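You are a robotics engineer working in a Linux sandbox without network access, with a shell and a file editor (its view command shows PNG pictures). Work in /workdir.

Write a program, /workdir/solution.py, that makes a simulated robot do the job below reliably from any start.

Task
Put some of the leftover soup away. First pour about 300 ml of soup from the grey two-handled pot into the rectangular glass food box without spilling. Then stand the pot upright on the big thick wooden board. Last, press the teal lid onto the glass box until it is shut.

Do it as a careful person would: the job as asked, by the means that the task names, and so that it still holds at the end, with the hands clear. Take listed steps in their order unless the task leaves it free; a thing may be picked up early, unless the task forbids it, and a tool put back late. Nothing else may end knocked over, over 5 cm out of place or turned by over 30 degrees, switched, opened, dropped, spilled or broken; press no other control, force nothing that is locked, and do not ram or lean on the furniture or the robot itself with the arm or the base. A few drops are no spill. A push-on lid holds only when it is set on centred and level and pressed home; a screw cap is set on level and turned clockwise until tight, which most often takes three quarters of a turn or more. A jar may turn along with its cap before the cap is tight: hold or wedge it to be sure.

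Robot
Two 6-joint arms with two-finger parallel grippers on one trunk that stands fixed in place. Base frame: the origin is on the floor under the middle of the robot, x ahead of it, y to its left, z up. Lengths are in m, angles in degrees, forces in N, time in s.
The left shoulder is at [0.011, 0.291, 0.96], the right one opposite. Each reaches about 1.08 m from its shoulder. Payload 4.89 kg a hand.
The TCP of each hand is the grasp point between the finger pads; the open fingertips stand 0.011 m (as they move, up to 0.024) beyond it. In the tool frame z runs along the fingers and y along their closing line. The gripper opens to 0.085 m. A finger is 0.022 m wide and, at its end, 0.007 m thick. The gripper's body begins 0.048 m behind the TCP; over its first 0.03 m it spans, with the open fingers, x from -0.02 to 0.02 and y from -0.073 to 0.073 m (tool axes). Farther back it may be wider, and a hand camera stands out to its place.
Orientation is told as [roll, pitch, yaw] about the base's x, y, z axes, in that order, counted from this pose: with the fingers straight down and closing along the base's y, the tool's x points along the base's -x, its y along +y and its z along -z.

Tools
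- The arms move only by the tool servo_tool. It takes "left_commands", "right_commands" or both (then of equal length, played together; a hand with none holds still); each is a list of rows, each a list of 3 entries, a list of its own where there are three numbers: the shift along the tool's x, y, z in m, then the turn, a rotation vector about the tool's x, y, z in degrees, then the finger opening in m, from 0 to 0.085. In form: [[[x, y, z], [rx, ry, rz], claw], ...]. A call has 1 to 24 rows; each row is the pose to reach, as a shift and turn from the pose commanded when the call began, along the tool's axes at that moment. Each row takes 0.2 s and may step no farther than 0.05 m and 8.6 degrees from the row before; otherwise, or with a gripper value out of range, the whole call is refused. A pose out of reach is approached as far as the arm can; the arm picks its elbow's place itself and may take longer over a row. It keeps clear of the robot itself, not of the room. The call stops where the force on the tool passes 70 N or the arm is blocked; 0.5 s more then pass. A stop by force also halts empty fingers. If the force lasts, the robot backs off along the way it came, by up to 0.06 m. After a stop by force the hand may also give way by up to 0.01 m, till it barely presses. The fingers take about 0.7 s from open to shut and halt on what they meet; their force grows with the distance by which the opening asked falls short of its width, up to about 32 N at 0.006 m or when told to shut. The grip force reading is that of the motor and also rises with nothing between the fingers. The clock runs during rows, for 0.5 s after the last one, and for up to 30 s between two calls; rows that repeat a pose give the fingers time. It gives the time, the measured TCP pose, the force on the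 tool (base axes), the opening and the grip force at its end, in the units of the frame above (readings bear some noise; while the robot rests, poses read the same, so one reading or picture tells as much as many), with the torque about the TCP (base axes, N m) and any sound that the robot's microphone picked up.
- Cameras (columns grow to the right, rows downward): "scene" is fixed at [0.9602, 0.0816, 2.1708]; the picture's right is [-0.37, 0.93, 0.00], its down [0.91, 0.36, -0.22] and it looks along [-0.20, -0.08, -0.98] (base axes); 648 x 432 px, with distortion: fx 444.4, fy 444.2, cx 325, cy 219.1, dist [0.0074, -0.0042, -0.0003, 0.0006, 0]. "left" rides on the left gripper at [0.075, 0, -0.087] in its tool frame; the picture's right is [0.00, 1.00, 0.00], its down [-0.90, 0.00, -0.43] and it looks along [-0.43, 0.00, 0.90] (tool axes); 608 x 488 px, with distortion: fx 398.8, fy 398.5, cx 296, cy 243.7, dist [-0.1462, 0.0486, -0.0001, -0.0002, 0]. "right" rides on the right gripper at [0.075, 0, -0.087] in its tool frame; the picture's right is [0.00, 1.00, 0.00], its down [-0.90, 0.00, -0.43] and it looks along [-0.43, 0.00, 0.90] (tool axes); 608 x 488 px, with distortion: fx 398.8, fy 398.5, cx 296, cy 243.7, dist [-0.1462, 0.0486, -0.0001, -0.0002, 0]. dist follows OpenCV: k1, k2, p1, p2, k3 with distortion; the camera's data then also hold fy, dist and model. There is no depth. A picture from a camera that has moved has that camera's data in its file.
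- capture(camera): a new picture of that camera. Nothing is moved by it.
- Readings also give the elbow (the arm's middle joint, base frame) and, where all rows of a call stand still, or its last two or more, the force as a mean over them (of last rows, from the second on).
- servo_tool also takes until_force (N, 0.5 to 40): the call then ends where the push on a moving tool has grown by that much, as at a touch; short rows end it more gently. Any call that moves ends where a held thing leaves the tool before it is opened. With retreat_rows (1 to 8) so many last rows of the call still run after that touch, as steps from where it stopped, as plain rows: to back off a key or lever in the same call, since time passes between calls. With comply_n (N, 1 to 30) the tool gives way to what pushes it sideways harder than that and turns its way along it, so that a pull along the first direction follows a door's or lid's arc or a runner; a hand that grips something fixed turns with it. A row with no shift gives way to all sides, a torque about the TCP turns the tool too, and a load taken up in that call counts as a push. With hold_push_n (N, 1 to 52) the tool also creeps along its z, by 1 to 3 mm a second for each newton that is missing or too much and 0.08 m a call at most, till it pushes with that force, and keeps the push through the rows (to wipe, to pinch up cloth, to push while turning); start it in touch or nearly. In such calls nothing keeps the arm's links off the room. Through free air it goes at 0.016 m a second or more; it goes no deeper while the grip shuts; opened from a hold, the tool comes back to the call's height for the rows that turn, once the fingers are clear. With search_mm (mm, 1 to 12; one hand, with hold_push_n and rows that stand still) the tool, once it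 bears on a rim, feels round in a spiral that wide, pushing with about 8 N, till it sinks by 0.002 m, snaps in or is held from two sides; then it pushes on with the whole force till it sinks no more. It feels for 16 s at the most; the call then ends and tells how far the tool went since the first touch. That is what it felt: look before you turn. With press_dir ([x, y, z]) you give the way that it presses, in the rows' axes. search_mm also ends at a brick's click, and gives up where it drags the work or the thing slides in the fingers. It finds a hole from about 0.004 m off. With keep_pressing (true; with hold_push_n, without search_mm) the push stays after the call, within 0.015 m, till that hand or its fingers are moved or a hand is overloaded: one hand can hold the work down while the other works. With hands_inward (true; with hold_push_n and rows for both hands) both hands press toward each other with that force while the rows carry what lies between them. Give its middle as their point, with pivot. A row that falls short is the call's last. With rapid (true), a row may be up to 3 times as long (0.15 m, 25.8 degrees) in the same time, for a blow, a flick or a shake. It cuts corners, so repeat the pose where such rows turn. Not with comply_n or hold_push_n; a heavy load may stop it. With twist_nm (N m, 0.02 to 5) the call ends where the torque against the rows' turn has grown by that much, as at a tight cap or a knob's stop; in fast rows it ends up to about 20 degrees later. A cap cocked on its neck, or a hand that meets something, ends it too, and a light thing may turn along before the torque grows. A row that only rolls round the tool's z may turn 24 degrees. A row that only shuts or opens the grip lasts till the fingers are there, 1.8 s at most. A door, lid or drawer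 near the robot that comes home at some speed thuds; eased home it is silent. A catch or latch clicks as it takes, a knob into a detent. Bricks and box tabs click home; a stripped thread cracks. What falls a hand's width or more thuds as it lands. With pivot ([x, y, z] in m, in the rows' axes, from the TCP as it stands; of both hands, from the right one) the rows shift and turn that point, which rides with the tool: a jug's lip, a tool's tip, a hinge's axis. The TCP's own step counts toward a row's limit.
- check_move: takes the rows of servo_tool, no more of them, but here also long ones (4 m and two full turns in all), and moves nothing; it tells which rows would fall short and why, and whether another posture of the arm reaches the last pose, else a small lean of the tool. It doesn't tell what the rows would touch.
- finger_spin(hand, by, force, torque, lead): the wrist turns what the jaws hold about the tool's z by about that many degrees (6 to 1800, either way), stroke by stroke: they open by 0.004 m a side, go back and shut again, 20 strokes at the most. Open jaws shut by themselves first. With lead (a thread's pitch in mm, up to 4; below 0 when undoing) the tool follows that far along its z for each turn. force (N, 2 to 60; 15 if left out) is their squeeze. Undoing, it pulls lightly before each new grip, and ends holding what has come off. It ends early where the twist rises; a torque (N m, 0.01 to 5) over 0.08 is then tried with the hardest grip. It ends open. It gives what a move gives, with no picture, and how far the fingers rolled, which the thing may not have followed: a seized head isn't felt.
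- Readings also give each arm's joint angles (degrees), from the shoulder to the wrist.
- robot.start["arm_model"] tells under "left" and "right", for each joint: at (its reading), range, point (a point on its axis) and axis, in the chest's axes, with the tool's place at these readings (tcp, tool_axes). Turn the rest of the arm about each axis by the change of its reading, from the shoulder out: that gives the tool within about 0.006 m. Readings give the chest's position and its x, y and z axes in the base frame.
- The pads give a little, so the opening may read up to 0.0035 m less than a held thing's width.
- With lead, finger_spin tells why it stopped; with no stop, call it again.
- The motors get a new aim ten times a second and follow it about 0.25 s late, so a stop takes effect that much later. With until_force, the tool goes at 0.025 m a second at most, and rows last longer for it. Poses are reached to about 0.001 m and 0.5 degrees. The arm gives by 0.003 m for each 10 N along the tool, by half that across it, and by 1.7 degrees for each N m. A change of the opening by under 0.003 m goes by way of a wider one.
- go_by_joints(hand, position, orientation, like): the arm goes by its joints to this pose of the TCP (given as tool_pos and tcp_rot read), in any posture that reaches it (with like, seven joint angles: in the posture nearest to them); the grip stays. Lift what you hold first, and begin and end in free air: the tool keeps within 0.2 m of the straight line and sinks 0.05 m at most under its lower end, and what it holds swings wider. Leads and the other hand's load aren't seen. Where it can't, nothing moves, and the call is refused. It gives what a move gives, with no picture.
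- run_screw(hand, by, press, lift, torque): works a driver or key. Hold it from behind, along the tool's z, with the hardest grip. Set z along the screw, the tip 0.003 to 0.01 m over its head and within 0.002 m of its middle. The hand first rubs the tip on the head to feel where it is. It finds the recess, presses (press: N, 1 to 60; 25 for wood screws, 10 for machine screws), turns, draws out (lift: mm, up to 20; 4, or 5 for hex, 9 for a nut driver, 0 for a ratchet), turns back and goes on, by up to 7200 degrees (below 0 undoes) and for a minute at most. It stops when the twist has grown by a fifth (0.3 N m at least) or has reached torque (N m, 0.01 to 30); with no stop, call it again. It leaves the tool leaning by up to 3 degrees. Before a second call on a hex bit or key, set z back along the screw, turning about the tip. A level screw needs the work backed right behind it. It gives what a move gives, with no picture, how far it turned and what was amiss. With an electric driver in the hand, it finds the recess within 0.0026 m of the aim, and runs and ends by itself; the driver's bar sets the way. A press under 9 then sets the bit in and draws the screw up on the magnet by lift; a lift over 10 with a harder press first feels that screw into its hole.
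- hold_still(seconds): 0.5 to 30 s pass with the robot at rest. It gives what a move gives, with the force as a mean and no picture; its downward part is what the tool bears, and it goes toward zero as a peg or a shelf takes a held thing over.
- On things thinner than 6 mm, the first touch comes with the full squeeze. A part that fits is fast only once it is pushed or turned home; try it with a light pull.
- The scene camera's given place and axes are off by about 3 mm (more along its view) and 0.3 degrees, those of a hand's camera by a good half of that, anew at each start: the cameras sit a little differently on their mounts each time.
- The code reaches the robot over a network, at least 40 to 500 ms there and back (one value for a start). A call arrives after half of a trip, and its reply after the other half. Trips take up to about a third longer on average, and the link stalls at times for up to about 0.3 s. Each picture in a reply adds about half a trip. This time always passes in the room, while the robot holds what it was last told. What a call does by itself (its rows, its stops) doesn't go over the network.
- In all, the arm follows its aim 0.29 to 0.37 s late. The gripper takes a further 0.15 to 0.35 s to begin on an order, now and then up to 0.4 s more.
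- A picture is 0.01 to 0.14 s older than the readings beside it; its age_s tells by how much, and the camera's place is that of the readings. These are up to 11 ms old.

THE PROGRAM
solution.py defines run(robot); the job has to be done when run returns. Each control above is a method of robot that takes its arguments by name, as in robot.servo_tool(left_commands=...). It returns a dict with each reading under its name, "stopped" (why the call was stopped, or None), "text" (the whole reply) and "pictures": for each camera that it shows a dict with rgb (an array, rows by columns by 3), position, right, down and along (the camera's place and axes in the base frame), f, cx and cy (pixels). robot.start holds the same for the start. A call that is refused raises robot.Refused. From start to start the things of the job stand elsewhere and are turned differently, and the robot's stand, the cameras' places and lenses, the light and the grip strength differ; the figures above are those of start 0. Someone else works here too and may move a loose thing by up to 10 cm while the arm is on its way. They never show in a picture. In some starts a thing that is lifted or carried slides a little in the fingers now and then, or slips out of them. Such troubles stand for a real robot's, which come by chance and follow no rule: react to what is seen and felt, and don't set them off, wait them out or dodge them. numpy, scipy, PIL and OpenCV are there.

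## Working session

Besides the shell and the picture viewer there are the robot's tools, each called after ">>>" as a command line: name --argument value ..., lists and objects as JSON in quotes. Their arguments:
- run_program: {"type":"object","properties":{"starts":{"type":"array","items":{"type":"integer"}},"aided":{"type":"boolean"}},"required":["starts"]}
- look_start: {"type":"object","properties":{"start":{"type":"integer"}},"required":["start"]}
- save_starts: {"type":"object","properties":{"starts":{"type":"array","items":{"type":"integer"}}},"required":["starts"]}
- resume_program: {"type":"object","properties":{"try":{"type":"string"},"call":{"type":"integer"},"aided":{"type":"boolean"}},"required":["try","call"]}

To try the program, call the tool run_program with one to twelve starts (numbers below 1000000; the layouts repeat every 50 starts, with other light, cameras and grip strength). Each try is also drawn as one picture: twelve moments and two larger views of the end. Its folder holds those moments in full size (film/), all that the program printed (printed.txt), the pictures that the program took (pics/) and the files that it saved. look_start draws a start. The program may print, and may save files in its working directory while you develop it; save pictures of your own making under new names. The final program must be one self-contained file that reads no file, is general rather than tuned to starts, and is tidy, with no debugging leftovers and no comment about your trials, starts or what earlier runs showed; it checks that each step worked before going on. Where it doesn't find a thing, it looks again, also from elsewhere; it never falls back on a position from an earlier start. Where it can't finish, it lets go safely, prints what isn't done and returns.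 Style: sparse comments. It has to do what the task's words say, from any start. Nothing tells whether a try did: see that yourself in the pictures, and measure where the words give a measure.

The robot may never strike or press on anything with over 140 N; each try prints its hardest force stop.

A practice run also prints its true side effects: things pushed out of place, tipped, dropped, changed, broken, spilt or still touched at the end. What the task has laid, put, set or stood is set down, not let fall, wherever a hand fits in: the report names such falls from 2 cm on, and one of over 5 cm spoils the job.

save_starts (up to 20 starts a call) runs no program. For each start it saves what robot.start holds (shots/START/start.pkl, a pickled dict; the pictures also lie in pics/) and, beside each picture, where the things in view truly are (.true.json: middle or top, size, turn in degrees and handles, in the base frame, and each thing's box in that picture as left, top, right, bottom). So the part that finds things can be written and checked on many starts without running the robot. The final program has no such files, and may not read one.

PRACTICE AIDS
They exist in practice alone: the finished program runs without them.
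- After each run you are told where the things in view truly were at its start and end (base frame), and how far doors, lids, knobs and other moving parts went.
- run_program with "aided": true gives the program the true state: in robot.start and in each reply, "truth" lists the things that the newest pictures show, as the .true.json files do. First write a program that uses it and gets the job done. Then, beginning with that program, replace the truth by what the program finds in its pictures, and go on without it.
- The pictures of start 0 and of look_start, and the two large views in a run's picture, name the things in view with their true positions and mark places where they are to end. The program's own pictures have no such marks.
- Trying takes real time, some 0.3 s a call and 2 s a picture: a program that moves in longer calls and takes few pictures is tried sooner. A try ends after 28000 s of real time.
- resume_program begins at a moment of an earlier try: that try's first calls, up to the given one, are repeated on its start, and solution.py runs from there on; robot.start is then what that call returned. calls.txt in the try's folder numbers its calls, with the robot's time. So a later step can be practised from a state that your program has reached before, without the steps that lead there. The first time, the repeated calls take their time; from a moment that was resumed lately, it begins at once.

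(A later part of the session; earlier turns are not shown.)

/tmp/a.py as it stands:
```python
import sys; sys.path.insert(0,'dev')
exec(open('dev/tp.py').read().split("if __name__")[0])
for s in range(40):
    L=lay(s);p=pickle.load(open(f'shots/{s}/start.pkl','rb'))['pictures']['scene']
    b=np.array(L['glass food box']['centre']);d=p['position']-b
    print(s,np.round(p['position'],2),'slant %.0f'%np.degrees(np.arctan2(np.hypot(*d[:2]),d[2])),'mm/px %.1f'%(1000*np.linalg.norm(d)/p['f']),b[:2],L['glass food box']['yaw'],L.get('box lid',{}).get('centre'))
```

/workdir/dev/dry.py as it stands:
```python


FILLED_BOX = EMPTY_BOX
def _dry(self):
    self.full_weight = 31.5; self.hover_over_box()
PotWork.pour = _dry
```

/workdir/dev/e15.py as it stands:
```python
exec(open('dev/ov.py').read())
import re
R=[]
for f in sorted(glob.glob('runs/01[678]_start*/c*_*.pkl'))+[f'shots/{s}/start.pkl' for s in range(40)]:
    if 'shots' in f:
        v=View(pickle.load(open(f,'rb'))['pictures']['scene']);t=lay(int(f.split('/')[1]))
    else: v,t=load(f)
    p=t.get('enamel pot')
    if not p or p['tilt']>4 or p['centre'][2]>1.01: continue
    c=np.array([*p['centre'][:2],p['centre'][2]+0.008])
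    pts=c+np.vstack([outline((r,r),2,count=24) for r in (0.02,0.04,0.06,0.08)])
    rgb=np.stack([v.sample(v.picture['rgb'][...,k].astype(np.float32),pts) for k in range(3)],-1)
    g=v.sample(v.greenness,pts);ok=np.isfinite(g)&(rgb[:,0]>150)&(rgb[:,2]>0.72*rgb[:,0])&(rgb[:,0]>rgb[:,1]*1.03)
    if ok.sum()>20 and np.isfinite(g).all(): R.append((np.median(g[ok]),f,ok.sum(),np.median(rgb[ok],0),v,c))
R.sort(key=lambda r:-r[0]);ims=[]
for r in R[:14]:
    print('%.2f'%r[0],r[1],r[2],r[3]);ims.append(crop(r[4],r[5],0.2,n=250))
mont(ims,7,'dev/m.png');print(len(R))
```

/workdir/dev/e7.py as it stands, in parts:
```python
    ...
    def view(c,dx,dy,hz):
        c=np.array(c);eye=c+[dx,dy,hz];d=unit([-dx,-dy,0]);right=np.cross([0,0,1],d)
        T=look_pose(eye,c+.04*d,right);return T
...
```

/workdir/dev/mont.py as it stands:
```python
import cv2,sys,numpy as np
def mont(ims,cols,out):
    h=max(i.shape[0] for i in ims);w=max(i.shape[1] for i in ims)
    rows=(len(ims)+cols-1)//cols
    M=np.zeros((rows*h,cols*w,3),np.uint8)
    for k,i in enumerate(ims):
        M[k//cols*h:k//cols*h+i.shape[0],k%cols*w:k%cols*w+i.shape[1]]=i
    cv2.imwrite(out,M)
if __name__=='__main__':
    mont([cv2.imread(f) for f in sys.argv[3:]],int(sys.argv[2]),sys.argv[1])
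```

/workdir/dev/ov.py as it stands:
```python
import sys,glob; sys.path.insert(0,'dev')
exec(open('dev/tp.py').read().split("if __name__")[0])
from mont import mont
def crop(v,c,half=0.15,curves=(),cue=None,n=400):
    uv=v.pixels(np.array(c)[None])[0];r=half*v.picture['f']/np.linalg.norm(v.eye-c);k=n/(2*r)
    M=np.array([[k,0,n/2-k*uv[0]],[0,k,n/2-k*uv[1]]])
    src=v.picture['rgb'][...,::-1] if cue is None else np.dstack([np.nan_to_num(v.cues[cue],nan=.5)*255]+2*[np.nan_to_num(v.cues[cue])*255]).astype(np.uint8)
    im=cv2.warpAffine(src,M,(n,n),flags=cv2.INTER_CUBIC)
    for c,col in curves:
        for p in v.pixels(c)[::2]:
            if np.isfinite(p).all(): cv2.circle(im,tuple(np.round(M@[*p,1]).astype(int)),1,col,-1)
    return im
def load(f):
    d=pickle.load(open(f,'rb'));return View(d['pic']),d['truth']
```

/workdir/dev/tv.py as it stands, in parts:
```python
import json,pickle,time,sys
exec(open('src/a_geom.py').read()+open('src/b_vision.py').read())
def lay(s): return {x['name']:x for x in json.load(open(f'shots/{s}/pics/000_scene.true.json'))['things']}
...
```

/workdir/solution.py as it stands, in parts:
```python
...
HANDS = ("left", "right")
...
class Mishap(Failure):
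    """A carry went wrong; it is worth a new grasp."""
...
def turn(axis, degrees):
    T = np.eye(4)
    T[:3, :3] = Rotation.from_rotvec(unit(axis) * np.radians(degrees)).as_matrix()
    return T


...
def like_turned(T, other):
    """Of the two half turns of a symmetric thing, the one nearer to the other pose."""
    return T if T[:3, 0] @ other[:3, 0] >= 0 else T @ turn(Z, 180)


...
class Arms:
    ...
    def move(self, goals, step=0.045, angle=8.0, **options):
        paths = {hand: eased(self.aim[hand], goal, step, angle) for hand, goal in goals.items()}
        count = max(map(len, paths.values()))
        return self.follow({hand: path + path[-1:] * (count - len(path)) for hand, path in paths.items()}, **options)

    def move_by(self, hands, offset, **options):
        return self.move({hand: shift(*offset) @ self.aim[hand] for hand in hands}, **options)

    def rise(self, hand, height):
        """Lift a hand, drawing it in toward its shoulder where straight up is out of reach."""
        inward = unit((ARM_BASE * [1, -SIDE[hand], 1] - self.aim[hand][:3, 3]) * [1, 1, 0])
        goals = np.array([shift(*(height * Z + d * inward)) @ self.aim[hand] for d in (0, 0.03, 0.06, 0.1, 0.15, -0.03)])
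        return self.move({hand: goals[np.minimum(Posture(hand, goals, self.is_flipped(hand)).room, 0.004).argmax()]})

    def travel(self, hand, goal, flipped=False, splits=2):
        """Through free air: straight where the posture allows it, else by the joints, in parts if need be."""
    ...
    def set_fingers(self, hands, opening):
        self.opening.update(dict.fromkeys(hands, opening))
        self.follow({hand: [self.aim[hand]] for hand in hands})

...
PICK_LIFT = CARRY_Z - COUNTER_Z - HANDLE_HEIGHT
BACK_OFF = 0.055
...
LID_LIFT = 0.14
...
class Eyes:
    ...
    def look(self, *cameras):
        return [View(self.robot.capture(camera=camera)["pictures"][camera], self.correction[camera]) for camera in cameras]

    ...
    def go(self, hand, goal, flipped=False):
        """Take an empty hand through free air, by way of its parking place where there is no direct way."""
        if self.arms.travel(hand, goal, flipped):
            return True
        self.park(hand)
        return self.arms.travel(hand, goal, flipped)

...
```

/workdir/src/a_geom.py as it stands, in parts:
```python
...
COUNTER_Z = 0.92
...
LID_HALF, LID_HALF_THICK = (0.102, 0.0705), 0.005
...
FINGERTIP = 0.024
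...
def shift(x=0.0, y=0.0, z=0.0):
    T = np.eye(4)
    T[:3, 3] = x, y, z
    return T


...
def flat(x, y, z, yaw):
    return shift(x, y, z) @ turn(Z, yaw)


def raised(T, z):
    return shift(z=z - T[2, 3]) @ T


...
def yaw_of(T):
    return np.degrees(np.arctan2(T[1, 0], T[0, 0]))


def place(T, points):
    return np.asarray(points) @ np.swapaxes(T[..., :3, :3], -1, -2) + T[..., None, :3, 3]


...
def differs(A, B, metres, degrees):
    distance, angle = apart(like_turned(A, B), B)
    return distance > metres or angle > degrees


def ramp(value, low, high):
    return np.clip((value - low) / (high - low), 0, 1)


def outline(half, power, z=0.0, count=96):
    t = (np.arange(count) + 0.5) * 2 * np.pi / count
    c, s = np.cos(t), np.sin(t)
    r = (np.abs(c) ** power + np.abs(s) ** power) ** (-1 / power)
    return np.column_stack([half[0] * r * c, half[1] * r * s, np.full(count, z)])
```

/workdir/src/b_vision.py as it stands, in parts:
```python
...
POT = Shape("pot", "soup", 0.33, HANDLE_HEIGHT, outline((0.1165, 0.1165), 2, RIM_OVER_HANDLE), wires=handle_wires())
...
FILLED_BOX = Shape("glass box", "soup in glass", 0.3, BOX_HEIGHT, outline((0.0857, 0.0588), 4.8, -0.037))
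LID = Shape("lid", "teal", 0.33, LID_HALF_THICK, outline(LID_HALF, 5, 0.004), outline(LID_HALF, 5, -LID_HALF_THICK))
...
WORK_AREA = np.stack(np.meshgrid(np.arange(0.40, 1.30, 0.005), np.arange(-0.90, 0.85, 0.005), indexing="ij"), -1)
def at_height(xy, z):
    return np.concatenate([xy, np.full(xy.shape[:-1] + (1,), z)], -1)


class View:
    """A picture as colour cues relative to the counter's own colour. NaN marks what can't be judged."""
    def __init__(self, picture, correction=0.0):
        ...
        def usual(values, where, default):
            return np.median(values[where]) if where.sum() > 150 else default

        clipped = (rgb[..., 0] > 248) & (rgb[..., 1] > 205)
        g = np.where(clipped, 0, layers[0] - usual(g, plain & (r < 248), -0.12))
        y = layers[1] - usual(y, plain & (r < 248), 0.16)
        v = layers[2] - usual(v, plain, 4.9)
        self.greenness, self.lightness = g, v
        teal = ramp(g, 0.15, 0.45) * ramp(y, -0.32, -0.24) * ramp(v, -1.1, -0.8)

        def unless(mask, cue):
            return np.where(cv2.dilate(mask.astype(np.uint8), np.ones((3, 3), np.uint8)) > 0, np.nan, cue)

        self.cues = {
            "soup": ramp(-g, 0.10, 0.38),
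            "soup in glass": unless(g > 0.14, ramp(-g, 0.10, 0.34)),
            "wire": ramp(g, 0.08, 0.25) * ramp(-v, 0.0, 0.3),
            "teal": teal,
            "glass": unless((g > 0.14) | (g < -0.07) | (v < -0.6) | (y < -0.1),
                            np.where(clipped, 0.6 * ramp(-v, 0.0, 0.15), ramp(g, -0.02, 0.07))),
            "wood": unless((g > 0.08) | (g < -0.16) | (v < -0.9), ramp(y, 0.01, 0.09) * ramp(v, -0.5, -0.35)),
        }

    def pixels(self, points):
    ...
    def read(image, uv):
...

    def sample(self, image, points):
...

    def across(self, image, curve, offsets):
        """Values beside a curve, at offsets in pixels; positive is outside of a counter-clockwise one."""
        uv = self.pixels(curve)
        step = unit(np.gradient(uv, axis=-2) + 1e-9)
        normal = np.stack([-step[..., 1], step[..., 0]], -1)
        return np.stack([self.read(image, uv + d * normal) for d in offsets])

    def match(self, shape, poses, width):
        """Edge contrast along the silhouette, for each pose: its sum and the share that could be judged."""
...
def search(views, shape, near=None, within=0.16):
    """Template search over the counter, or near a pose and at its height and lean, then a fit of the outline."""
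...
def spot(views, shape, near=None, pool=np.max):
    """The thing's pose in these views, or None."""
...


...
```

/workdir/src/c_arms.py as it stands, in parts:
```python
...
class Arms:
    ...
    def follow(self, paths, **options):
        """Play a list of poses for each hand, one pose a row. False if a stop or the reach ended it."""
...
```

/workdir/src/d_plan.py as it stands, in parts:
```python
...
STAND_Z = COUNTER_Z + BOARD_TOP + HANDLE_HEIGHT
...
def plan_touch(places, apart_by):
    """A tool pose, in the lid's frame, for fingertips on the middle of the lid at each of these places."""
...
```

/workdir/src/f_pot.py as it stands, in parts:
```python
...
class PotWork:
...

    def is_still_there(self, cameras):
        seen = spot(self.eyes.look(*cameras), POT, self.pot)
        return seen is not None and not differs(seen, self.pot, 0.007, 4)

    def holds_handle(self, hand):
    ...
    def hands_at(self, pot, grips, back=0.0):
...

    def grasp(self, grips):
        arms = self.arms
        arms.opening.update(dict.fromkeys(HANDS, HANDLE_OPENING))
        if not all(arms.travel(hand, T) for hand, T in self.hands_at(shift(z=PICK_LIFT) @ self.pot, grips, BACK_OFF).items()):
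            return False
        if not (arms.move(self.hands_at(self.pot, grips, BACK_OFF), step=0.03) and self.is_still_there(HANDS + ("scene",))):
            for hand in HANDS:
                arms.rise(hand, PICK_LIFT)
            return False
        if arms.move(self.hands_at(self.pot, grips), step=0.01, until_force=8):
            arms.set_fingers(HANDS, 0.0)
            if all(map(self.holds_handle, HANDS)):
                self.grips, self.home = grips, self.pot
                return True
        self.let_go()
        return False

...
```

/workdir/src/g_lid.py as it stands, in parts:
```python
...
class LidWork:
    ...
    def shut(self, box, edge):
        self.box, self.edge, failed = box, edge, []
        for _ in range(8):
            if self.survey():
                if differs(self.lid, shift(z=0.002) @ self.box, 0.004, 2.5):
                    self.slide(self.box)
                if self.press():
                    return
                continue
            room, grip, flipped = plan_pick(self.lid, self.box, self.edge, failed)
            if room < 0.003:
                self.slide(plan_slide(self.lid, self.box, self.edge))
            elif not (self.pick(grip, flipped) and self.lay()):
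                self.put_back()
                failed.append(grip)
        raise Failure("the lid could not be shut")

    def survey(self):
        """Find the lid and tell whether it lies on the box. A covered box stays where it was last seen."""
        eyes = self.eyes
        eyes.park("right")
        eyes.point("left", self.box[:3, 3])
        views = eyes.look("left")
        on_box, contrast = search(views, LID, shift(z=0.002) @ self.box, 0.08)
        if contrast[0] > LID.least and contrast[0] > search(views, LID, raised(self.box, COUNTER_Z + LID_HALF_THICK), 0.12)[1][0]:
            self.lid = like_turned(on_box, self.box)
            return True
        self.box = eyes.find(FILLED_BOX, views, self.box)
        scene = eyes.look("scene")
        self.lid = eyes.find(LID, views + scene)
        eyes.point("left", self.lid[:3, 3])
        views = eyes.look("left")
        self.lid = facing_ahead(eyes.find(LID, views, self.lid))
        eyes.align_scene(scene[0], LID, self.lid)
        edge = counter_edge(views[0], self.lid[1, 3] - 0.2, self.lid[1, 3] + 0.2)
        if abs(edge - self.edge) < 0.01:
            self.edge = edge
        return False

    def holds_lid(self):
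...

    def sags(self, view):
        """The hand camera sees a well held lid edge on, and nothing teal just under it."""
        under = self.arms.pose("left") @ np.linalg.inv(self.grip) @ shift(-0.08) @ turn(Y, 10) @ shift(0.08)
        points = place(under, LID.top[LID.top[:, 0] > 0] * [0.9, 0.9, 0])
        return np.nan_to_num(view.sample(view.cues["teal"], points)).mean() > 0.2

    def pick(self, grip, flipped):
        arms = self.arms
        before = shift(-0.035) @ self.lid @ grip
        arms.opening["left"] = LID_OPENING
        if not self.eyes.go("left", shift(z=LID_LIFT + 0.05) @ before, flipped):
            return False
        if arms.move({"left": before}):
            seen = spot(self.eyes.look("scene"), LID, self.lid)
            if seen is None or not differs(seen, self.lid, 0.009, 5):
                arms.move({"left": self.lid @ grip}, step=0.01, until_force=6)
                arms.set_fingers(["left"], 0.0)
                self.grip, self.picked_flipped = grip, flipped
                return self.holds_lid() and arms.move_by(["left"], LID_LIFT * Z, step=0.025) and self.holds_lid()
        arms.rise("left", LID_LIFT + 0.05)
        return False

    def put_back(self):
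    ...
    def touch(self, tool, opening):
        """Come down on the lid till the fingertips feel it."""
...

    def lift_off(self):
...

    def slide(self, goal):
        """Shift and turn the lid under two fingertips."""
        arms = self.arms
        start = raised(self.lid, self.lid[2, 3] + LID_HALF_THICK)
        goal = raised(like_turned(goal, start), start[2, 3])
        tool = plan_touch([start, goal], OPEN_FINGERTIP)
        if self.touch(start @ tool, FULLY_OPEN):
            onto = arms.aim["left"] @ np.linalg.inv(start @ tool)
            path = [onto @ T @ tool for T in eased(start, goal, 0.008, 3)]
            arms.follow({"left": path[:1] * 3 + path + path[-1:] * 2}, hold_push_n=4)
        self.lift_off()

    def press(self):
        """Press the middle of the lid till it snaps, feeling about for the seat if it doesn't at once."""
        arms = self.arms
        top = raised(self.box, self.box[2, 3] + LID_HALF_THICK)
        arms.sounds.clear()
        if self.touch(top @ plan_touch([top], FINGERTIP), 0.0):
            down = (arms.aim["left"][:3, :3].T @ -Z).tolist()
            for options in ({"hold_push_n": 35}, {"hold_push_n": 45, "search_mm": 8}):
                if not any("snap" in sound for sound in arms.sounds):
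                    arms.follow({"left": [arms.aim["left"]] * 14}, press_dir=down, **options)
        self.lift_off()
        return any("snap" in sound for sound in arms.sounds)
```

View /workdir/dev/m.png

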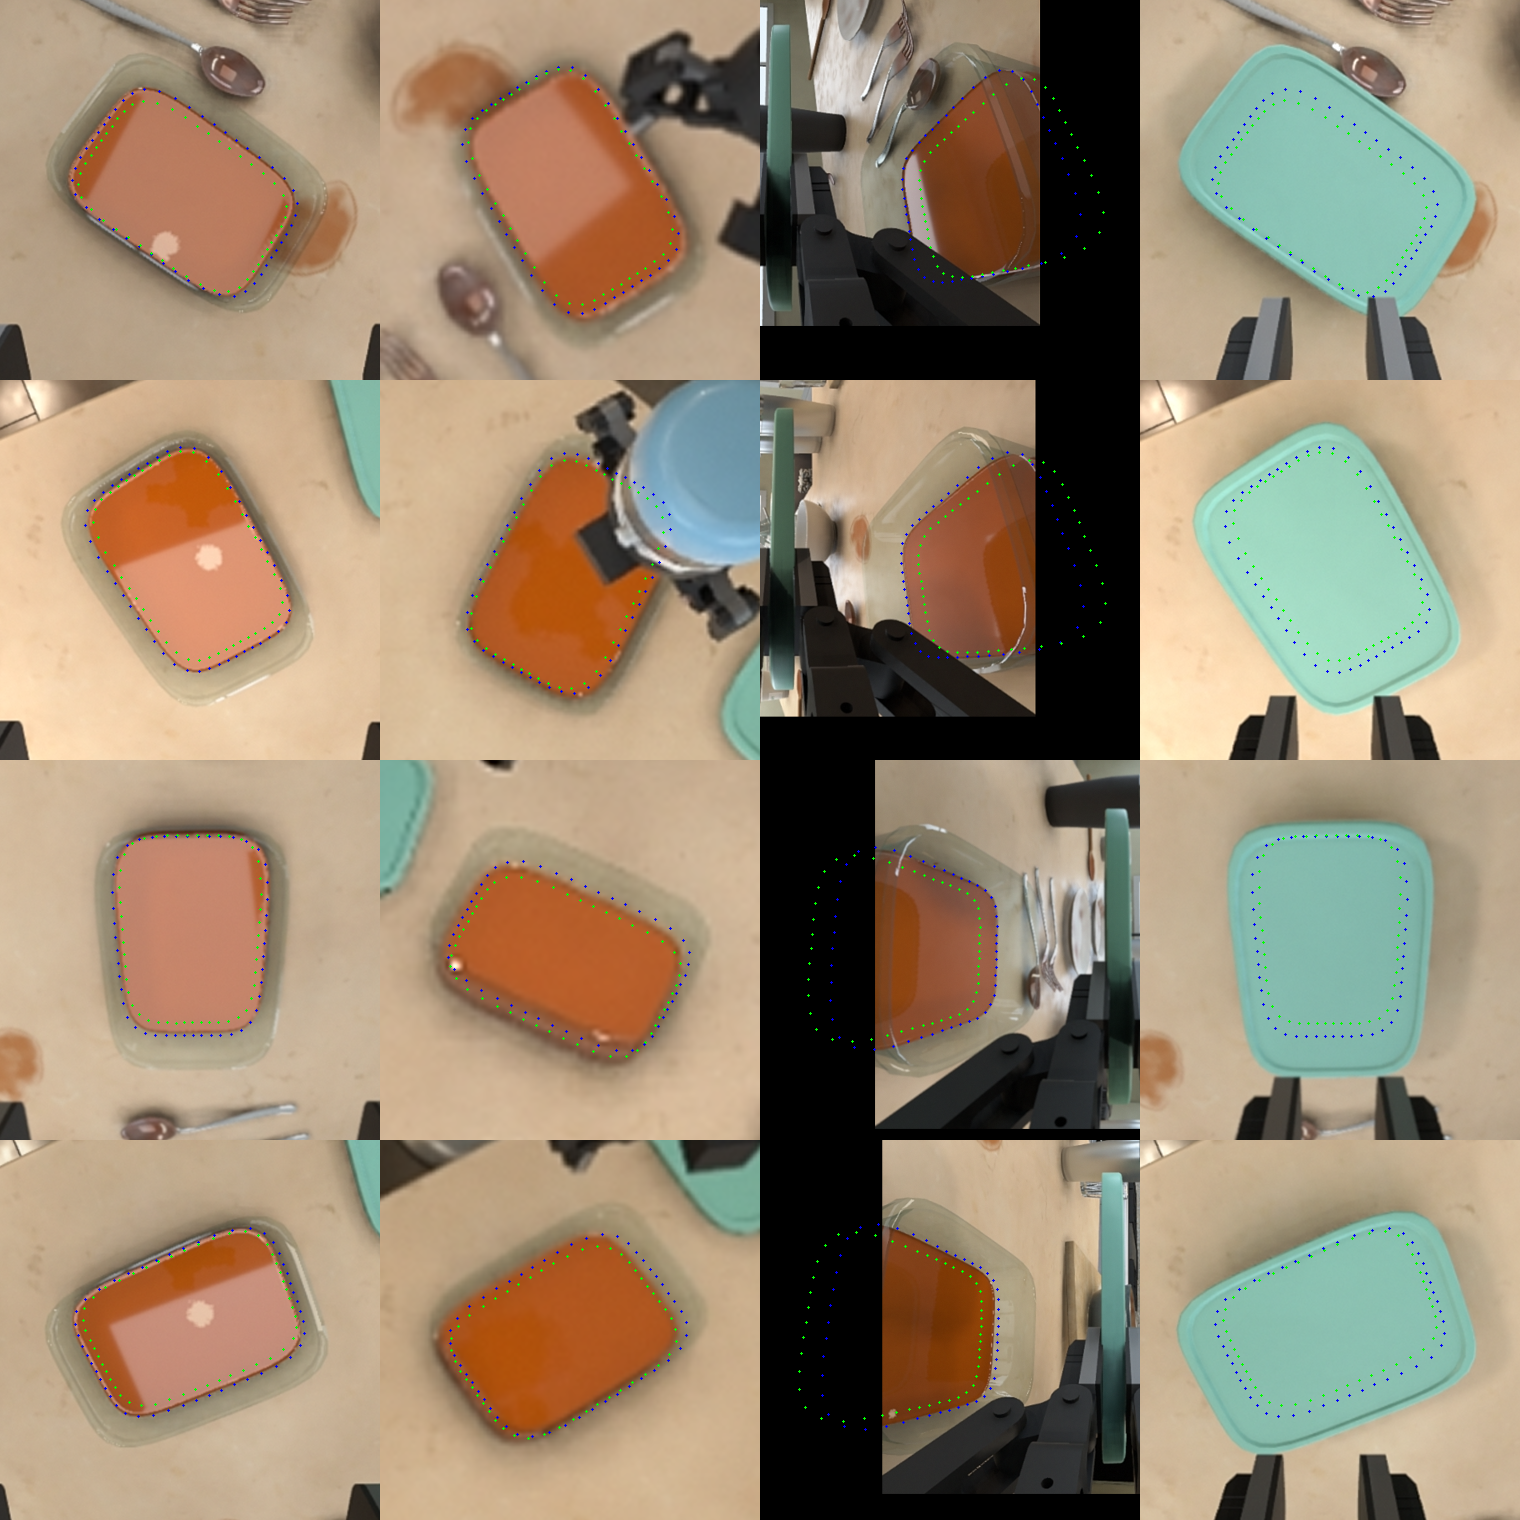

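```bash
cd /workdir && cat > dev/e16.py <<'E'
exec(open('dev/ov.py').read())
ims=[]
for s in (66,52,78,57):
    fs=sorted(glob.glob(f'runs/018_start{s}/c*_*.pkl'))
    for f in ([f for f in fs if 'left' in f][0],[f for f in fs if 'left' in f][-1]):
        v,t=load(f);b=t['glass food box'];ims.append(crop(v,np.array([*b['centre'][:2],.92]),0.26,n=330))
mont(ims,4,'dev/m.png')
E
python3 dev/e16.py; python3 - <<'E'
exec(open('dev/e15.py').read().replace("mont(ims,7,'dev/m.png')","pass"))
for r in R[:14]:
    v,c=r[4],r[5]
    pts=c+np.vstack([outline((q,q),2,count=24) for q in (0.02,0.04,0.06,0.08)])
    l=v.sample(v.lightness,pts); print(r[1], np.round(np.percentile(l,[10,50,75,90]),2), 'counter', np.round(np.nanpercentile(v.sample(v.lightness,at_height(WORK_AREA[45:130,130:290],COUNTER_Z)),[50,90,97,99]),2))
E
```

```text
0.05 runs/018_start52/c087_scene.pkl 40 [247.95801 234.43164 210.58594]
0.05 runs/018_start52/c100_scene.pkl 41 [247.38281 233.75684 210.59766]
0.05 runs/018_start52/c096_scene.pkl 40 [247.86475 234.0122  210.6211 ]
0.05 runs/018_start52/c084_scene.pkl 40 [247.40625 234.10205 211.15625]
0.04 runs/018_start52/c092_scene.pkl 40 [247.84717 234.54688 210.64062]
0.01 runs/017_start19/c096_scene.pkl 40 [238.21875 206.79004 208.1914 ]
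0.01 runs/016_start19/c086_scene.pkl 41 [238.07812 207.13672 208.3877 ]
0.01 runs/016_start19/c094_scene.pkl 41 [238.2207 207.0664 209.    ]
0.01 runs/017_start19/c088_scene.pkl 40 [238.5957  207.12305 208.03711]
0.01 runs/016_start19/c089_scene.pkl 41 [238.02441 207.26855 208.14844]
0.01 runs/016_start19/c121_scene.pkl 41 [238.35938 207.1709  208.     ]
0.01 runs/017_start19/c091_scene.pkl 40 [238.53125 207.03125 207.9414 ]
0.01 runs/017_start19/c104_scene.pkl 40 [238.22119 207.24219 208.32812]
0.01 runs/016_start19/c098_scene.pkl 41 [238.69531 207.5752  208.61035]
77
runs/018_start52/c087_scene.pkl [-2.04 -0.21  0.32  0.35] counter [-0.    0.05  0.07  0.08]
runs/018_start52/c100_scene.pkl [-2.04 -0.21  0.33  0.34] counter [0.01 0.08 0.18 0.19]
runs/018_start52/c096_scene.pkl [-2.04 -0.22  0.32  0.34] counter [-0.    0.05  0.06  0.08]
runs/018_start52/c084_scene.pkl [-2.05 -0.22  0.32  0.34] counter [-0.    0.05  0.07  0.08]
runs/018_start52/c092_scene.pkl [-2.07 -0.22  0.32  0.34] counter [-0.    0.05  0.07  0.08]
runs/017_start19/c096_scene.pkl [-1.61 -0.11  0.4   0.42] counter [0.   0.07 0.08 0.09]
runs/016_start19/c086_scene.pkl [-1.6  -0.2   0.4   0.42] counter [0.   0.06 0.08 0.09]
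runs/016_start19/c094_scene.pkl [-1.62 -0.2   0.4   0.42] counter [0.   0.06 0.08 0.09]
runs/017_start19/c088_scene.pkl [-1.6  -0.11  0.39  0.42] counter [0.   0.07 0.08 0.09]
runs/016_start19/c089_scene.pkl [-1.61 -0.19  0.41  0.43] counter [0.   0.07 0.09 0.23]
runs/016_start19/c121_scene.pkl [-1.62 -0.2   0.4   0.42] counter [0.01 0.08 0.15 0.15]
runs/017_start19/c091_scene.pkl [-1.61 -0.1   0.41  0.43] counter [0.   0.07 0.09 0.24]
runs/017_start19/c104_scene.pkl [-1.57 -0.1   0.41  0.43] counter [0.01 0.1  0.21 0.22]
runs/016_start19/c098_scene.pkl [-1.6  -0.2   0.39  0.41] counter [0.   0.06 0.08 0.09]
```

View /workdir/dev/m.png

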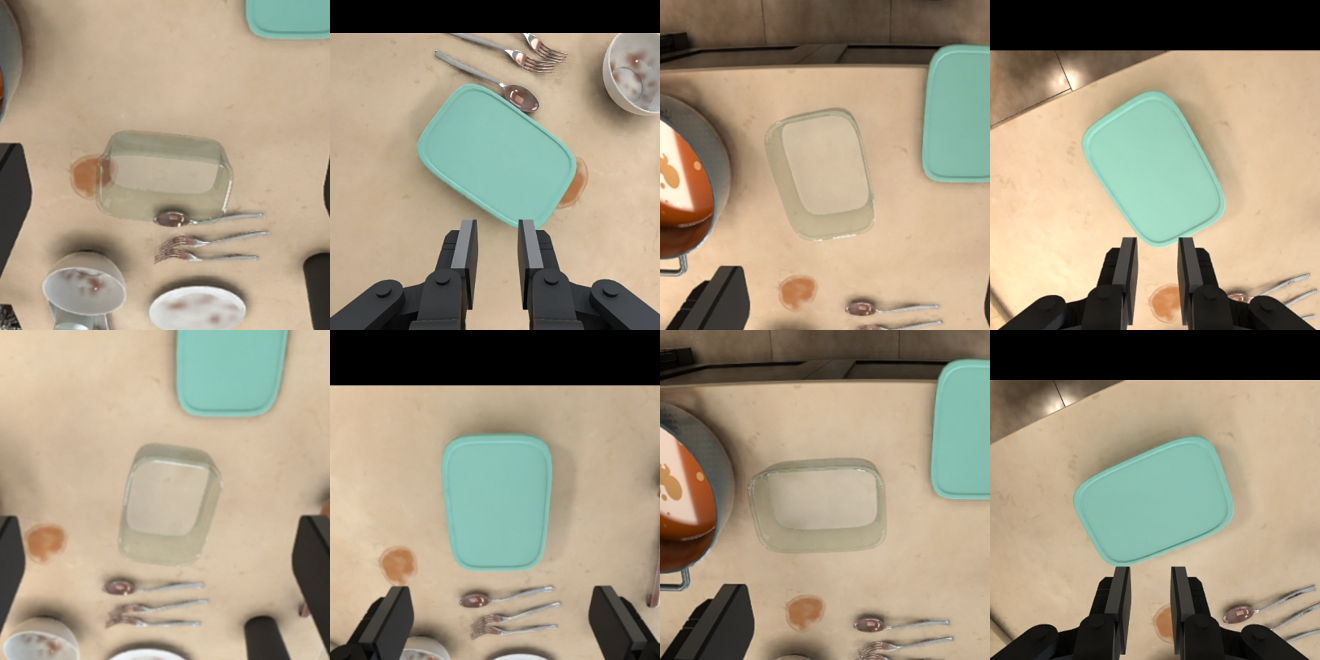

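```bash
cd /workdir && cat > dev/e17.py <<'E'
exec(open('dev/ov.py').read())
import re
def variant(v,k):
    g,l=v.greenness,v.lightness
    un=lambda m,c: np.where(cv2.dilate(m.astype(np.uint8),np.ones((3,3),np.uint8))>0,np.nan,c)
    glare=k*ramp(l,0.2,0.32)
    v.cues['soup']=np.maximum(ramp(-g,.10,.38),glare); v.cues['soup in glass']=un(g>.14,np.maximum(ramp(-g,.10,.34),glare))
    return v
def err(T,t,off=0): return None if T is None else (np.linalg.norm(T[:2,3]-t['centre'][:2])*1000,abs((yaw_of(T)+off-t['yaw']+90)%180-90))
print('filled box')
for s in (66,52,78,57):
    log=open(f'runs/018_start{s}/log.txt').read().split('\n')
    i=[k for k,l in enumerate(log) if '> shut' in l][0]
    n=[int(m.group(1)) for l in log[:i] for m in [re.search(r'#(\d+)',l)] if m][-1]
    fs=[f for f in sorted(glob.glob(f'runs/018_start{s}/c*_*.pkl')) if int(f.split('/c')[-1][:3])>n+1]
    L=[f for f in fs if 'left' in f];S=[f for f in fs if 'scene' in f]
    for f in (L[0],S[2+(s==66)]):
        d=pickle.load(open(f,'rb'));b=d['truth']['glass food box'];T=flat(*b['centre'][:2],.979,b['yaw']);row=[]
        for cover in (0,0.5,1):
            pic=dict(d['pic']);v=View(pic);rgb=pic['rgb'].copy()
            if cover:
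                o=outline((0.084,0.057),4.8,-0.037);o[:,0]=np.minimum(o[:,0],-0.084+2*0.084*cover)
                m=cv2.GaussianBlur(cv2.fillPoly(np.zeros(rgb.shape[:2],np.float32),[np.round(v.pixels(place(T,o))*16).astype(np.int32)],1,shift=4),(0,0),.7)[...,None]
                counter=np.nanmedian(np.stack([v.sample(rgb[...,k].astype(np.float32),at_height(WORK_AREA[45:130,130:290],COUNTER_Z)) for k in range(3)],-1).reshape(-1,3),0)
                rgb=np.clip(rgb*(1-m)+m*counter*[1.2,1.28,1.42],0,255).astype(np.uint8)
            pic['rgb']=rgb
            for k in (0,0.7):
                v=variant(View(pic),k);R=spot([v],FILLED_BOX,shift(0.02,-0.02)@T)
                row.append('None        ' if R is None else '%4.1f/%3.1f %.2f'%(*err(R,b),v.match(FILLED_BOX,R[None],.004)[0][0]))
        print(s,f[-9:-4],' | '.join(row))
print('pot')
E_={0:[],0.7:[]}
for d in sorted(glob.glob('runs/01[678]_start*')):
    fs=sorted(glob.glob(d+'/c*_*.pkl'))
    v,t=zip(*map(load,fs[:2]));p=t[-1]['enamel pot']
    on=[f for f in fs if 'scene' in f and (lambda q:q and q['centre'][2]>0.99 and q['centre'][2]<1.03 and q['tilt']<3)(pickle.load(open(f,'rb'))['truth'].get('enamel pot'))]
    row=[]
    for k in E_:
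        vs=[variant(x,k) for x in v];R=spot(vs,POT);row.append('None' if R is None else '%4.1f/%3.1f %.2f'%(*err(R,p,90),max(x.match(POT,R[None],.004)[0][0] for x in vs)))
    if on:
        w,tt=load(on[-1]);q=tt['enamel pot']
        for k in E_:
            variant(w,k);R=spot([w],POT,flat(*q['centre'][:2],STAND_Z,q['yaw']-90));row.append('None' if R is None else '%4.1f/%3.1f %.2f'%(*err(R,q,90),w.match(POT,R[None],.004)[0][0]))
    print(d[5:],' | '.join(row))
E
python3 dev/e17.py
```

```text
filled box
66 _left  2.5/0.5 0.67 |  2.5/0.5 0.67 |  3.3/0.0 0.45 |  3.3/0.3 0.51 | None         |  3.8/0.3 0.43
66 scene  5.7/1.0 0.62 |  5.7/1.0 0.62 |  7.6/1.3 0.32 |  7.6/1.2 0.39 | None         |  7.3/1.8 0.38
52 _left  2.0/0.2 0.71 |  2.0/0.2 0.71 |  2.1/0.7 0.38 |  2.9/1.2 0.57 | None         |  3.4/0.6 0.45
52 scene  4.4/0.3 0.78 |  4.4/0.3 0.78 |  5.5/1.8 0.47 |  5.3/1.3 0.64 | None         |  6.1/0.7 0.44
78 _left  4.4/0.3 0.63 |  4.4/0.3 0.63 |  4.5/0.2 0.49 |  4.7/0.4 0.57 | None         |  4.5/0.5 0.52
78 scene  6.7/0.7 0.72 |  6.7/0.7 0.72 | 10.1/5.0 0.37 |  8.2/3.2 0.44 | None         |  5.9/0.8 0.30
57 _left  2.1/0.4 0.65 |  2.1/0.4 0.65 |  1.6/0.5 0.38 |  2.2/0.0 0.59 | None         |  3.2/0.6 0.43
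57 scene  8.5/0.1 0.76 |  8.5/0.1 0.76 | 10.2/2.2 0.44 |  7.7/0.2 0.56 | None         |  9.6/1.0 0.43
pot
016_start0  1.1/0.3 0.61 |  1.0/0.2 0.61
016_start10  1.9/0.9 0.53 |  2.0/1.0 0.52
016_start11  2.4/0.3 0.54 |  2.4/0.3 0.53
016_start12  2.6/0.3 0.58 |  2.6/0.3 0.58
016_start16  3.0/0.5 0.60 |  3.0/0.5 0.60
016_start17  3.4/0.2 0.49 |  3.2/0.1 0.49
016_start19  1.1/0.2 0.47 |  1.1/0.1 0.46
016_start3  3.2/0.3 0.58 |  3.2/0.1 0.58
016_start6  2.4/0.1 0.58 |  2.1/0.0 0.57
016_start7  4.0/0.1 0.58 |  3.7/0.3 0.57
016_start8  3.5/0.4 0.59 |  3.4/0.4 0.58
016_start9  2.0/0.6 0.59 |  2.0/0.6 0.59
017_start11  2.1/0.3 0.54 |  2.0/0.2 0.52
017_start12  2.6/0.3 0.58 |  2.6/0.3 0.58
017_start16  3.2/0.4 0.60 |  3.2/0.4 0.60
017_start17  3.4/0.2 0.49 |  3.2/0.1 0.49
017_start19  1.1/0.6 0.48 |  0.9/0.8 0.48
017_start20  0.9/0.1 0.63 |  1.1/0.2 0.63
017_start21  1.0/0.9 0.49 |  1.0/0.8 0.49 |  7.4/0.5 0.50 |  7.4/0.5 0.50
017_start25  2.2/0.2 0.50 |  2.2/0.1 0.50
017_start27  0.9/0.3 0.47 |  0.6/0.2 0.47
017_start28  3.0/1.5 0.45 |  3.1/1.4 0.45
017_start3  3.0/0.2 0.56 |  3.0/0.2 0.56
017_start33  2.2/0.3 0.57 |  2.3/0.3 0.56
018_start52  4.6/0.2 0.52 |  4.5/0.2 0.51
018_start57  1.1/1.2 0.44 |  0.9/0.9 0.44
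018_start66  1.8/0.9 0.56 |  1.6/1.0 0.56
018_start78  4.0/1.2 0.50 |  4.2/1.2 0.49
```

```bash
cd /workdir && python3 - <<'E'
import re
p='src/b_vision.py';s=open(p).read()
s=s.replace('''            "soup in glass": unless(g > 0.14, ramp(-g, 0.10, 0.34)),''','''            "soup in glass": unless(g > 0.14, np.maximum(ramp(-g, 0.10, 0.34), 0.7 * glare)),''')
s=s.replace('''        teal = ramp(g, 0.15, 0.45) * ramp(y, -0.32, -0.24) * ramp(v, -1.1, -0.8)
''','''        glare = ramp(v, 0.2, 0.32)
''')
s=s.replace('''            "teal": teal,''','''            "teal": ramp(g, 0.15, 0.45) * ramp(y, -0.32, -0.24) * ramp(v, -1.1, -0.8),''')
open(p,'w').write(s)
p='src/g_lid.py';s=open(p).read()
s=s.replace('''        self.box, self.edge, failed = box, edge, []
        for _ in range(8):
            if self.survey():
                if differs(self.lid, shift(z=0.002) @ self.box, 0.004, 2.5):
                    self.slide(self.box)
                if self.press():
                    return
                continue
''','''        self.box, self.edge, failed, tolerance = box, edge, [], (0.008, 5)
        self.arms.sounds.clear()
        for _ in range(8):
            if self.survey():
                if differs(self.lid, shift(z=0.002) @ self.box, *tolerance):
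                    self.slide(self.box)
                if self.press():
                    return
                tolerance = (0.003, 2)
                continue
''')
s=s.replace('''            arms.follow({"left": path[:1] * 3 + path + path[-1:] * 2}, hold_push_n=4)
''','''            arms.follow({"left": path[:1] * 3 + path + path[-1:] * 2}, hold_push_n=4)
            self.lid = raised(goal, self.lid[2, 3])
''')
a=s.index('    def press(self):')
s=s[:a]+'''    def has_snapped(self):
        return any("snap" in sound for sound in self.arms.sounds)

    def press(self):
        """Press the middle of the lid till it snaps, feeling about for the seat if it doesn't at once."""
        arms = self.arms
        top = raised(self.lid, self.box[2, 3] + LID_HALF_THICK)
        if self.touch(top @ plan_touch([top], FINGERTIP), 0.0):
            down = (arms.aim["left"][:3, :3].T @ -Z).tolist()
            arms.follow({"left": [arms.aim["left"]] * 14}, press_dir=down, hold_push_n=35)
            if not self.has_snapped():
                arms.follow({"left": [arms.aim["left"]] * 14}, press_dir=down, hold_push_n=45, search_mm=8)
        self.lift_off()
        return self.has_snapped()
'''
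open(p,'w').write(s)
E
cat src/*.py > /tmp/a.py && python3 -m pyflakes /tmp/a.py 2>/dev/null; python3 -c "exec(open('/tmp/a.py').read())"
for d in runs/01[678]_start*; do echo -n "$d: "; grep "TRUTH" $d/log.txt | grep -E "glass food box|pastry board" | awk '{$1="";print}' | sed -E 's/TRUTH//; s/tilt.*//' | tr '\n' ';' | cut -c1-260; echo; done
```

```text
runs/016_start0:   glass food box [0.853, 0.269, 0.95] -81.0 ;  pastry board [0.92, -0.479, 0.92] 180.0 ;

runs/016_start10:   glass food box [0.801, 0.206, 0.95] -13.0 ;  pastry board [0.837, -0.438, 0.93] 174.0 ;

runs/016_start11:   glass food box [0.883, 0.214, 0.95] -111.0 ;  pastry board [0.92, -0.472, 0.92] 180.0 ;

runs/016_start12:   glass food box [0.771, 0.194, 0.95] 43.0 ;  pastry board [0.92, -0.426, 0.92] 180.0 ;

runs/016_start16:   glass food box [0.939, 0.226, 0.95] -97.0 ;  pastry board [0.918, -0.461, 0.93] 177.0 ;

runs/016_start17:   glass food box [0.933, 0.255, 0.95] 154.0 ;  pastry board [0.808, -0.427, 0.93] -175.0 ;

runs/016_start19:   glass food box [0.855, 0.203, 0.95] 159.0 ;  pastry board [0.921, -0.395, 0.93] 180.0 ;  glass food box [0.855, 0.203, 0.95] 160.0 ;

runs/016_start3:   glass food box [0.921, 0.199, 0.95] 67.0 ;  pastry board [0.958, -0.446, 0.92] 180.0 ;

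runs/016_start6:   glass food box [0.862, 0.168, 0.95] 10.0 ;  pastry board [0.928, -0.445, 0.93] 180.0 ;

runs/016_start7:   glass food box [0.72, 0.167, 0.95] -87.0 ;  pastry board [0.778, -0.441, 0.93] 95.0 ;

runs/016_start8:   glass food box [0.748, 0.225, 0.95] -11.0 ;  pastry board [0.897, -0.446, 0.93] -180.0 ;  pastry board [0.896, -0.446, 0.93] 180.0 ;

runs/016_start9:   glass food box [0.816, 0.202, 0.95] 72.0 ;  pastry board [0.882, -0.446, 0.931] -180.0 ;  pastry board [0.881, -0.446, 0.93] 180.0 ;

runs/017_start11:   glass food box [0.883, 0.214, 0.95] -111.0 ;  pastry board [0.92, -0.472, 0.92] 180.0 ;

runs/017_start12:   glass food box [0.771, 0.194, 0.95] 43.0 ;  pastry board [0.92, -0.426, 0.92] 180.0 ;

runs/017_start16:   glass food box [0.939, 0.226, 0.95] -97.0 ;  pastry board [0.918, -0.461, 0.93] 177.0 ;  pastry board [0.918, -0.46, 0.93] 177.0 ;

runs/017_start17:   glass food box [0.933, 0.255, 0.95] 154.0 ;  pastry board [0.808, -0.427, 0.93] -175.0 ;

runs/017_start19:   glass food box [0.855, 0.203, 0.95] 159.0 ;  pastry board [0.921, -0.395, 0.93] 180.0 ;  glass food box [0.855, 0.203, 0.95] 160.0 ;

runs/017_start20:   glass food box [0.808, 0.169, 0.95] -106.0 ;  pastry board [0.818, -0.458, 0.93] -171.0 ;  glass food box [0.807, 0.168, 0.95] -106.0 ;

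runs/017_start21:   glass food box [0.802, 0.154, 0.95] 172.0 ;  pastry board [0.938, -0.496, 0.92] 180.0 ;

runs/017_start25:   glass food box [0.872, 0.253, 0.95] 116.0 ;  pastry board [0.92, -0.475, 0.92] 180.0 ;

runs/017_start27:   glass food box [0.761, 0.103, 0.95] 166.0 ;  pastry board [0.865, -0.506, 0.93] 5.0 ;

runs/017_start28:   glass food box [0.859, 0.27, 0.95] -10.0 ;  pastry board [0.958, -0.496, 0.92] -180.0 ;

runs/017_start3:   glass food box [0.921, 0.199, 0.95] 67.0 ;  pastry board [0.958, -0.446, 0.92] 180.0 ;

runs/017_start33:   glass food box [0.864, 0.285, 0.95] -67.0 ;  pastry board [0.856, -0.381, 0.93] 88.0 ;

runs/018_start52:   glass food box [0.699, 0.185, 0.95] 11.0 ;  pastry board [0.851, -0.414, 0.93] 179.0 ;

runs/018_start57:   glass food box [0.72, 0.167, 0.95] -87.0 ;  pastry board [0.778, -0.441, 0.93] 95.0 ;

runs/018_start66:   glass food box [0.939, 0.226, 0.95] -97.0 ;  pastry board [0.918, -0.461, 0.93] 177.0 ;  pastry board [0.918, -0.46, 0.93] 177.0 ;

runs/018_start78:   glass food box [0.859, 0.27, 0.95] -10.0 ;  pastry board [0.958, -0.496, 0.92] 180.0 ;  glass food box [0.859, 0.269, 0.95] -10.0 ;
```

```bash
cd /workdir && python3 - <<'E'
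p='src/f_pot.py';s=open(p).read()
s=s.replace('''    def is_still_there(self, cameras):
        seen = spot(self.eyes.look(*cameras), POT, self.pot)
        return seen is not None and not differs(seen, self.pot, 0.007, 4)
''','''    def is_still_there(self, cameras, metres=0.007, degrees=4):
        seen = spot(self.eyes.look(*cameras), POT, self.pot)
        return seen is not None and not differs(seen, self.pot, metres, degrees)
''')
s=s.replace('''        if not all(arms.travel(hand, T) for hand, T in self.hands_at(shift(z=PICK_LIFT) @ self.pot, grips, BACK_OFF).items()):
            return False
        if not (arms.move(self.hands_at(self.pot, grips, BACK_OFF), step=0.03) and self.is_still_there(HANDS + ("scene",))):
''','''        above = self.hands_at(shift(z=PICK_LIFT) @ self.pot, grips, BACK_OFF)
        if not (all(arms.travel(hand, T) for hand, T in above.items()) and self.is_still_there(cameras, 0.02, 90)):
            return False
        if not (arms.move(self.hands_at(self.pot, grips, BACK_OFF), step=0.02, until_force=10) and self.is_still_there(cameras)):
''')
s=s.replace('''    def grasp(self, grips):
        arms = self.arms
''','''    def grasp(self, grips):
        arms, cameras = self.arms, HANDS + ("scene",)
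''')
open(p,'w').write(s)
p='src/g_lid.py';s=open(p).read()
s=s.replace('''        """Find the lid and tell whether it lies on the box. A covered box stays where it was last seen."""
''','''        """Find the lid and tell whether it lies on the box."""
''')
s=s.replace('''        on_box, contrast = search(views, LID, shift(z=0.002) @ self.box, 0.08)
        if contrast[0] > LID.least and contrast[0] > search(views, LID, raised(self.box, COUNTER_Z + LID_HALF_THICK), 0.12)[1][0]:
            self.lid = like_turned(on_box, self.box)
            return True
''','''        on_box, contrast = search(views, LID, shift(z=0.002) @ self.box, 0.12)
        if contrast[0] > LID.least and contrast[0] > search(views, LID, raised(self.box, COUNTER_Z + LID_HALF_THICK), 0.18)[1][0]:
            self.lid = like_turned(on_box, self.box)
            if differs(self.lid, self.box, 0.03, 90) and views[0].share("soup in glass", place(self.box, FILLED_BOX.top)) < 0.1:
                self.box = raised(self.lid, self.box[2, 3])
            return True
''')
s=s.replace('''        points = place(under, LID.top[LID.top[:, 0] > 0] * [0.9, 0.9, 0])
        return np.nan_to_num(view.sample(view.cues["teal"], points)).mean() > 0.2
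''','''        return view.share("teal", place(under, LID.top[LID.top[:, 0] > 0] * [0.9, 0.9, 0])) > 0.2

    def has_moved(self):
        seen = spot(self.eyes.look("scene"), LID, self.lid)
        return seen is not None and differs(seen, self.lid, 0.009, 5)
''')
s=s.replace('''        if not self.eyes.go("left", shift(z=LID_LIFT + 0.05) @ before, flipped):
            return False
        if arms.move({"left": before}):
            seen = spot(self.eyes.look("scene"), LID, self.lid)
            if seen is None or not differs(seen, self.lid, 0.009, 5):
                arms.move({"left": self.lid @ grip}, step=0.01, until_force=6)
                arms.set_fingers(["left"], 0.0)
                self.grip, self.picked_flipped = grip, flipped
                return self.holds_lid() and arms.move_by(["left"], LID_LIFT * Z, step=0.025) and self.holds_lid()
        arms.rise("left", LID_LIFT + 0.05)
        return False
''','''        if not self.eyes.go("left", shift(z=LID_LIFT + 0.05) @ before, flipped) or self.has_moved():
            return False
        if not arms.move({"left": before}) or self.has_moved():
            arms.rise("left", LID_LIFT + 0.05)
            return False
        arms.move({"left": self.lid @ grip}, step=0.01, until_force=6)
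        arms.set_fingers(["left"], 0.0)
        self.grip, self.picked_flipped = grip, flipped
        return self.holds_lid() and arms.move_by(["left"], LID_LIFT * Z, step=0.025) and self.holds_lid()
''')
s=s.replace('''place(self.box, FILLED_BOX.top)) < 0.1''','''place(self.box, FILLED_BOX.top * [0.9, 0.9, 1])) < 0.1''')
open(p,'w').write(s)
p='src/b_vision.py';s=open(p).read()
s=s.replace('''    def across(self, image, curve, offsets):''','''    def share(self, cue, points):
        return np.nan_to_num(self.sample(self.cues[cue], points)).mean()

    def across(self, image, curve, offsets):''')
open(p,'w').write(s)
E
sed -n 12,55p src/g_lid.py
cat > dev/inj.py <<'E'


def _once(cls, name, before=None, after=None, nth=1):
    f, n = getattr(cls, name), [0]
    def g(self, *a, **k):
        n[0] += 1; me = n[0] == nth
        if me and before:
            L("INJECT before", name); before(self)
        r = f(self, *a, **k)
        if me and after:
            L("INJECT after", name); r2 = after(self, r); r = r if r2 is None else r2
        return r
    setattr(cls, name, g)
def _off(T, x, y, a): return shift(x, y) @ T @ turn(Z, a)
def _set(name, x, y, a):
    def f(self, r=None): setattr(self, name, _off(getattr(self, name), x, y, a))
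    return f
def _raise(self): raise Mishap("injected")
def _push_lid(self, r):
    self.slide(_off(self.lid, 0.055, 0.06, 25)); return self.survey()
def _drop_lid(self, r):
    self.arms.set_fingers(["left"], 0.03); self.arms.move_by(["left"], -0.03 * X); self.arms.set_fingers(["left"], 0.0)
_run2 = run
def run(robot):
    k = int(round(abs(robot.start["left_tool_pos"][0]) * 1e4)) % 3
    L("INJECT group", k)
    if k == 0:
        _once(PotWork, "take", after=_set("box", -0.04, 0.07, 15))
        _once(LidWork, "survey", after=_push_lid)
    if k == 1:
        _once(PotWork, "grasp", before=_set("pot", -0.03, 0.06, 8))
        _once(LidWork, "sags", after=lambda self, r: True)
        _once(LidWork, "lay", after=_set("box", -0.04, 0.06, 10), nth=2)
    if k == 2:
        _once(PotWork, "stand_on_board", before=_raise)
        _once(LidWork, "pick", before=_set("lid", 0.0, 0.06, 0))
        _once(LidWork, "lay", before=_set("box", 0.03, -0.07, -12))
    _run2(robot)
E
python3 - <<'E'
import pickle
for s in range(40):
    d=pickle.load(open(f'/workdir/shots/{s}/start.pkl','rb'));print(s,int(round(abs(d["left_tool_pos"][0])*1e4))%3,end=' | ')
E
cat src/*.py dev/dry.py dev/dbg.py dev/inj.py > solution.py; ls runs | sed 's/.*_start//' | sort -n | uniq | tr '\n' ' '
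```

```text
    def __init__(self, arms, eyes):
        self.arms, self.eyes = arms, eyes
        self.box = self.edge = self.lid = self.grip = self.picked_flipped = None

    def shut(self, box, edge):
        self.box, self.edge, failed, tolerance = box, edge, [], (0.008, 5)
        self.arms.sounds.clear()
        for _ in range(8):
            if self.survey():
                if differs(self.lid, shift(z=0.002) @ self.box, *tolerance):
                    self.slide(self.box)
                if self.press():
                    return
                tolerance = (0.003, 2)
                continue
            room, grip, flipped = plan_pick(self.lid, self.box, self.edge, failed)
            if room < 0.003:
                self.slide(plan_slide(self.lid, self.box, self.edge))
            elif not (self.pick(grip, flipped) and self.lay()):
                self.put_back()
                failed.append(grip)
        raise Failure("the lid could not be shut")

    def survey(self):
        """Find the lid and tell whether it lies on the box."""
        eyes = self.eyes
        eyes.park("right")
        eyes.point("left", self.box[:3, 3])
        views = eyes.look("left")
        on_box, contrast = search(views, LID, shift(z=0.002) @ self.box, 0.12)
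        if contrast[0] > LID.least and contrast[0] > search(views, LID, raised(self.box, COUNTER_Z + LID_HALF_THICK), 0.18)[1][0]:
            self.lid = like_turned(on_box, self.box)
            if differs(self.lid, self.box, 0.03, 90) and views[0].share("soup in glass", place(self.box, FILLED_BOX.top * [0.9, 0.9, 1])) < 0.1:
                self.box = raised(self.lid, self.box[2, 3])
            return True
        self.box = eyes.find(FILLED_BOX, views, self.box)
        scene = eyes.look("scene")
        self.lid = eyes.find(LID, views + scene)
        eyes.point("left", self.lid[:3, 3])
        views = eyes.look("left")
        self.lid = facing_ahead(eyes.find(LID, views, self.lid))
        eyes.align_scene(scene[0], LID, self.lid)
        edge = counter_edge(views[0], self.lid[1, 3] - 0.2, self.lid[1, 3] + 0.2)
        if abs(edge - self.edge) < 0.01:
0 1 | 1 2 | 2 2 | 3 2 | 4 0 | 5 1 | 6 0 | 7 1 | 8 0 | 9 2 | 10 0 | 11 2 | 12 1 | 13 1 | 14 0 | 15 1 | 16 1 | 17 2 | 18 2 | 19 1 | 20 0 | 21 0 | 22 1 | 23 1 | 24 2 | 25 2 | 26 0 | 27 2 | 28 0 | 29 0 | 30 0 | 31 0 | 32 2 | 33 2 | 34 2 | 35 2 | 36 2 | 37 0 | 38 1 | 39 0 | 0 1 2 3 4 5 6 7 8 9 10 11 12 13 15 16 17 19 20 21 24 25 26 27 28 33 34 36 52 57 66 78 
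```

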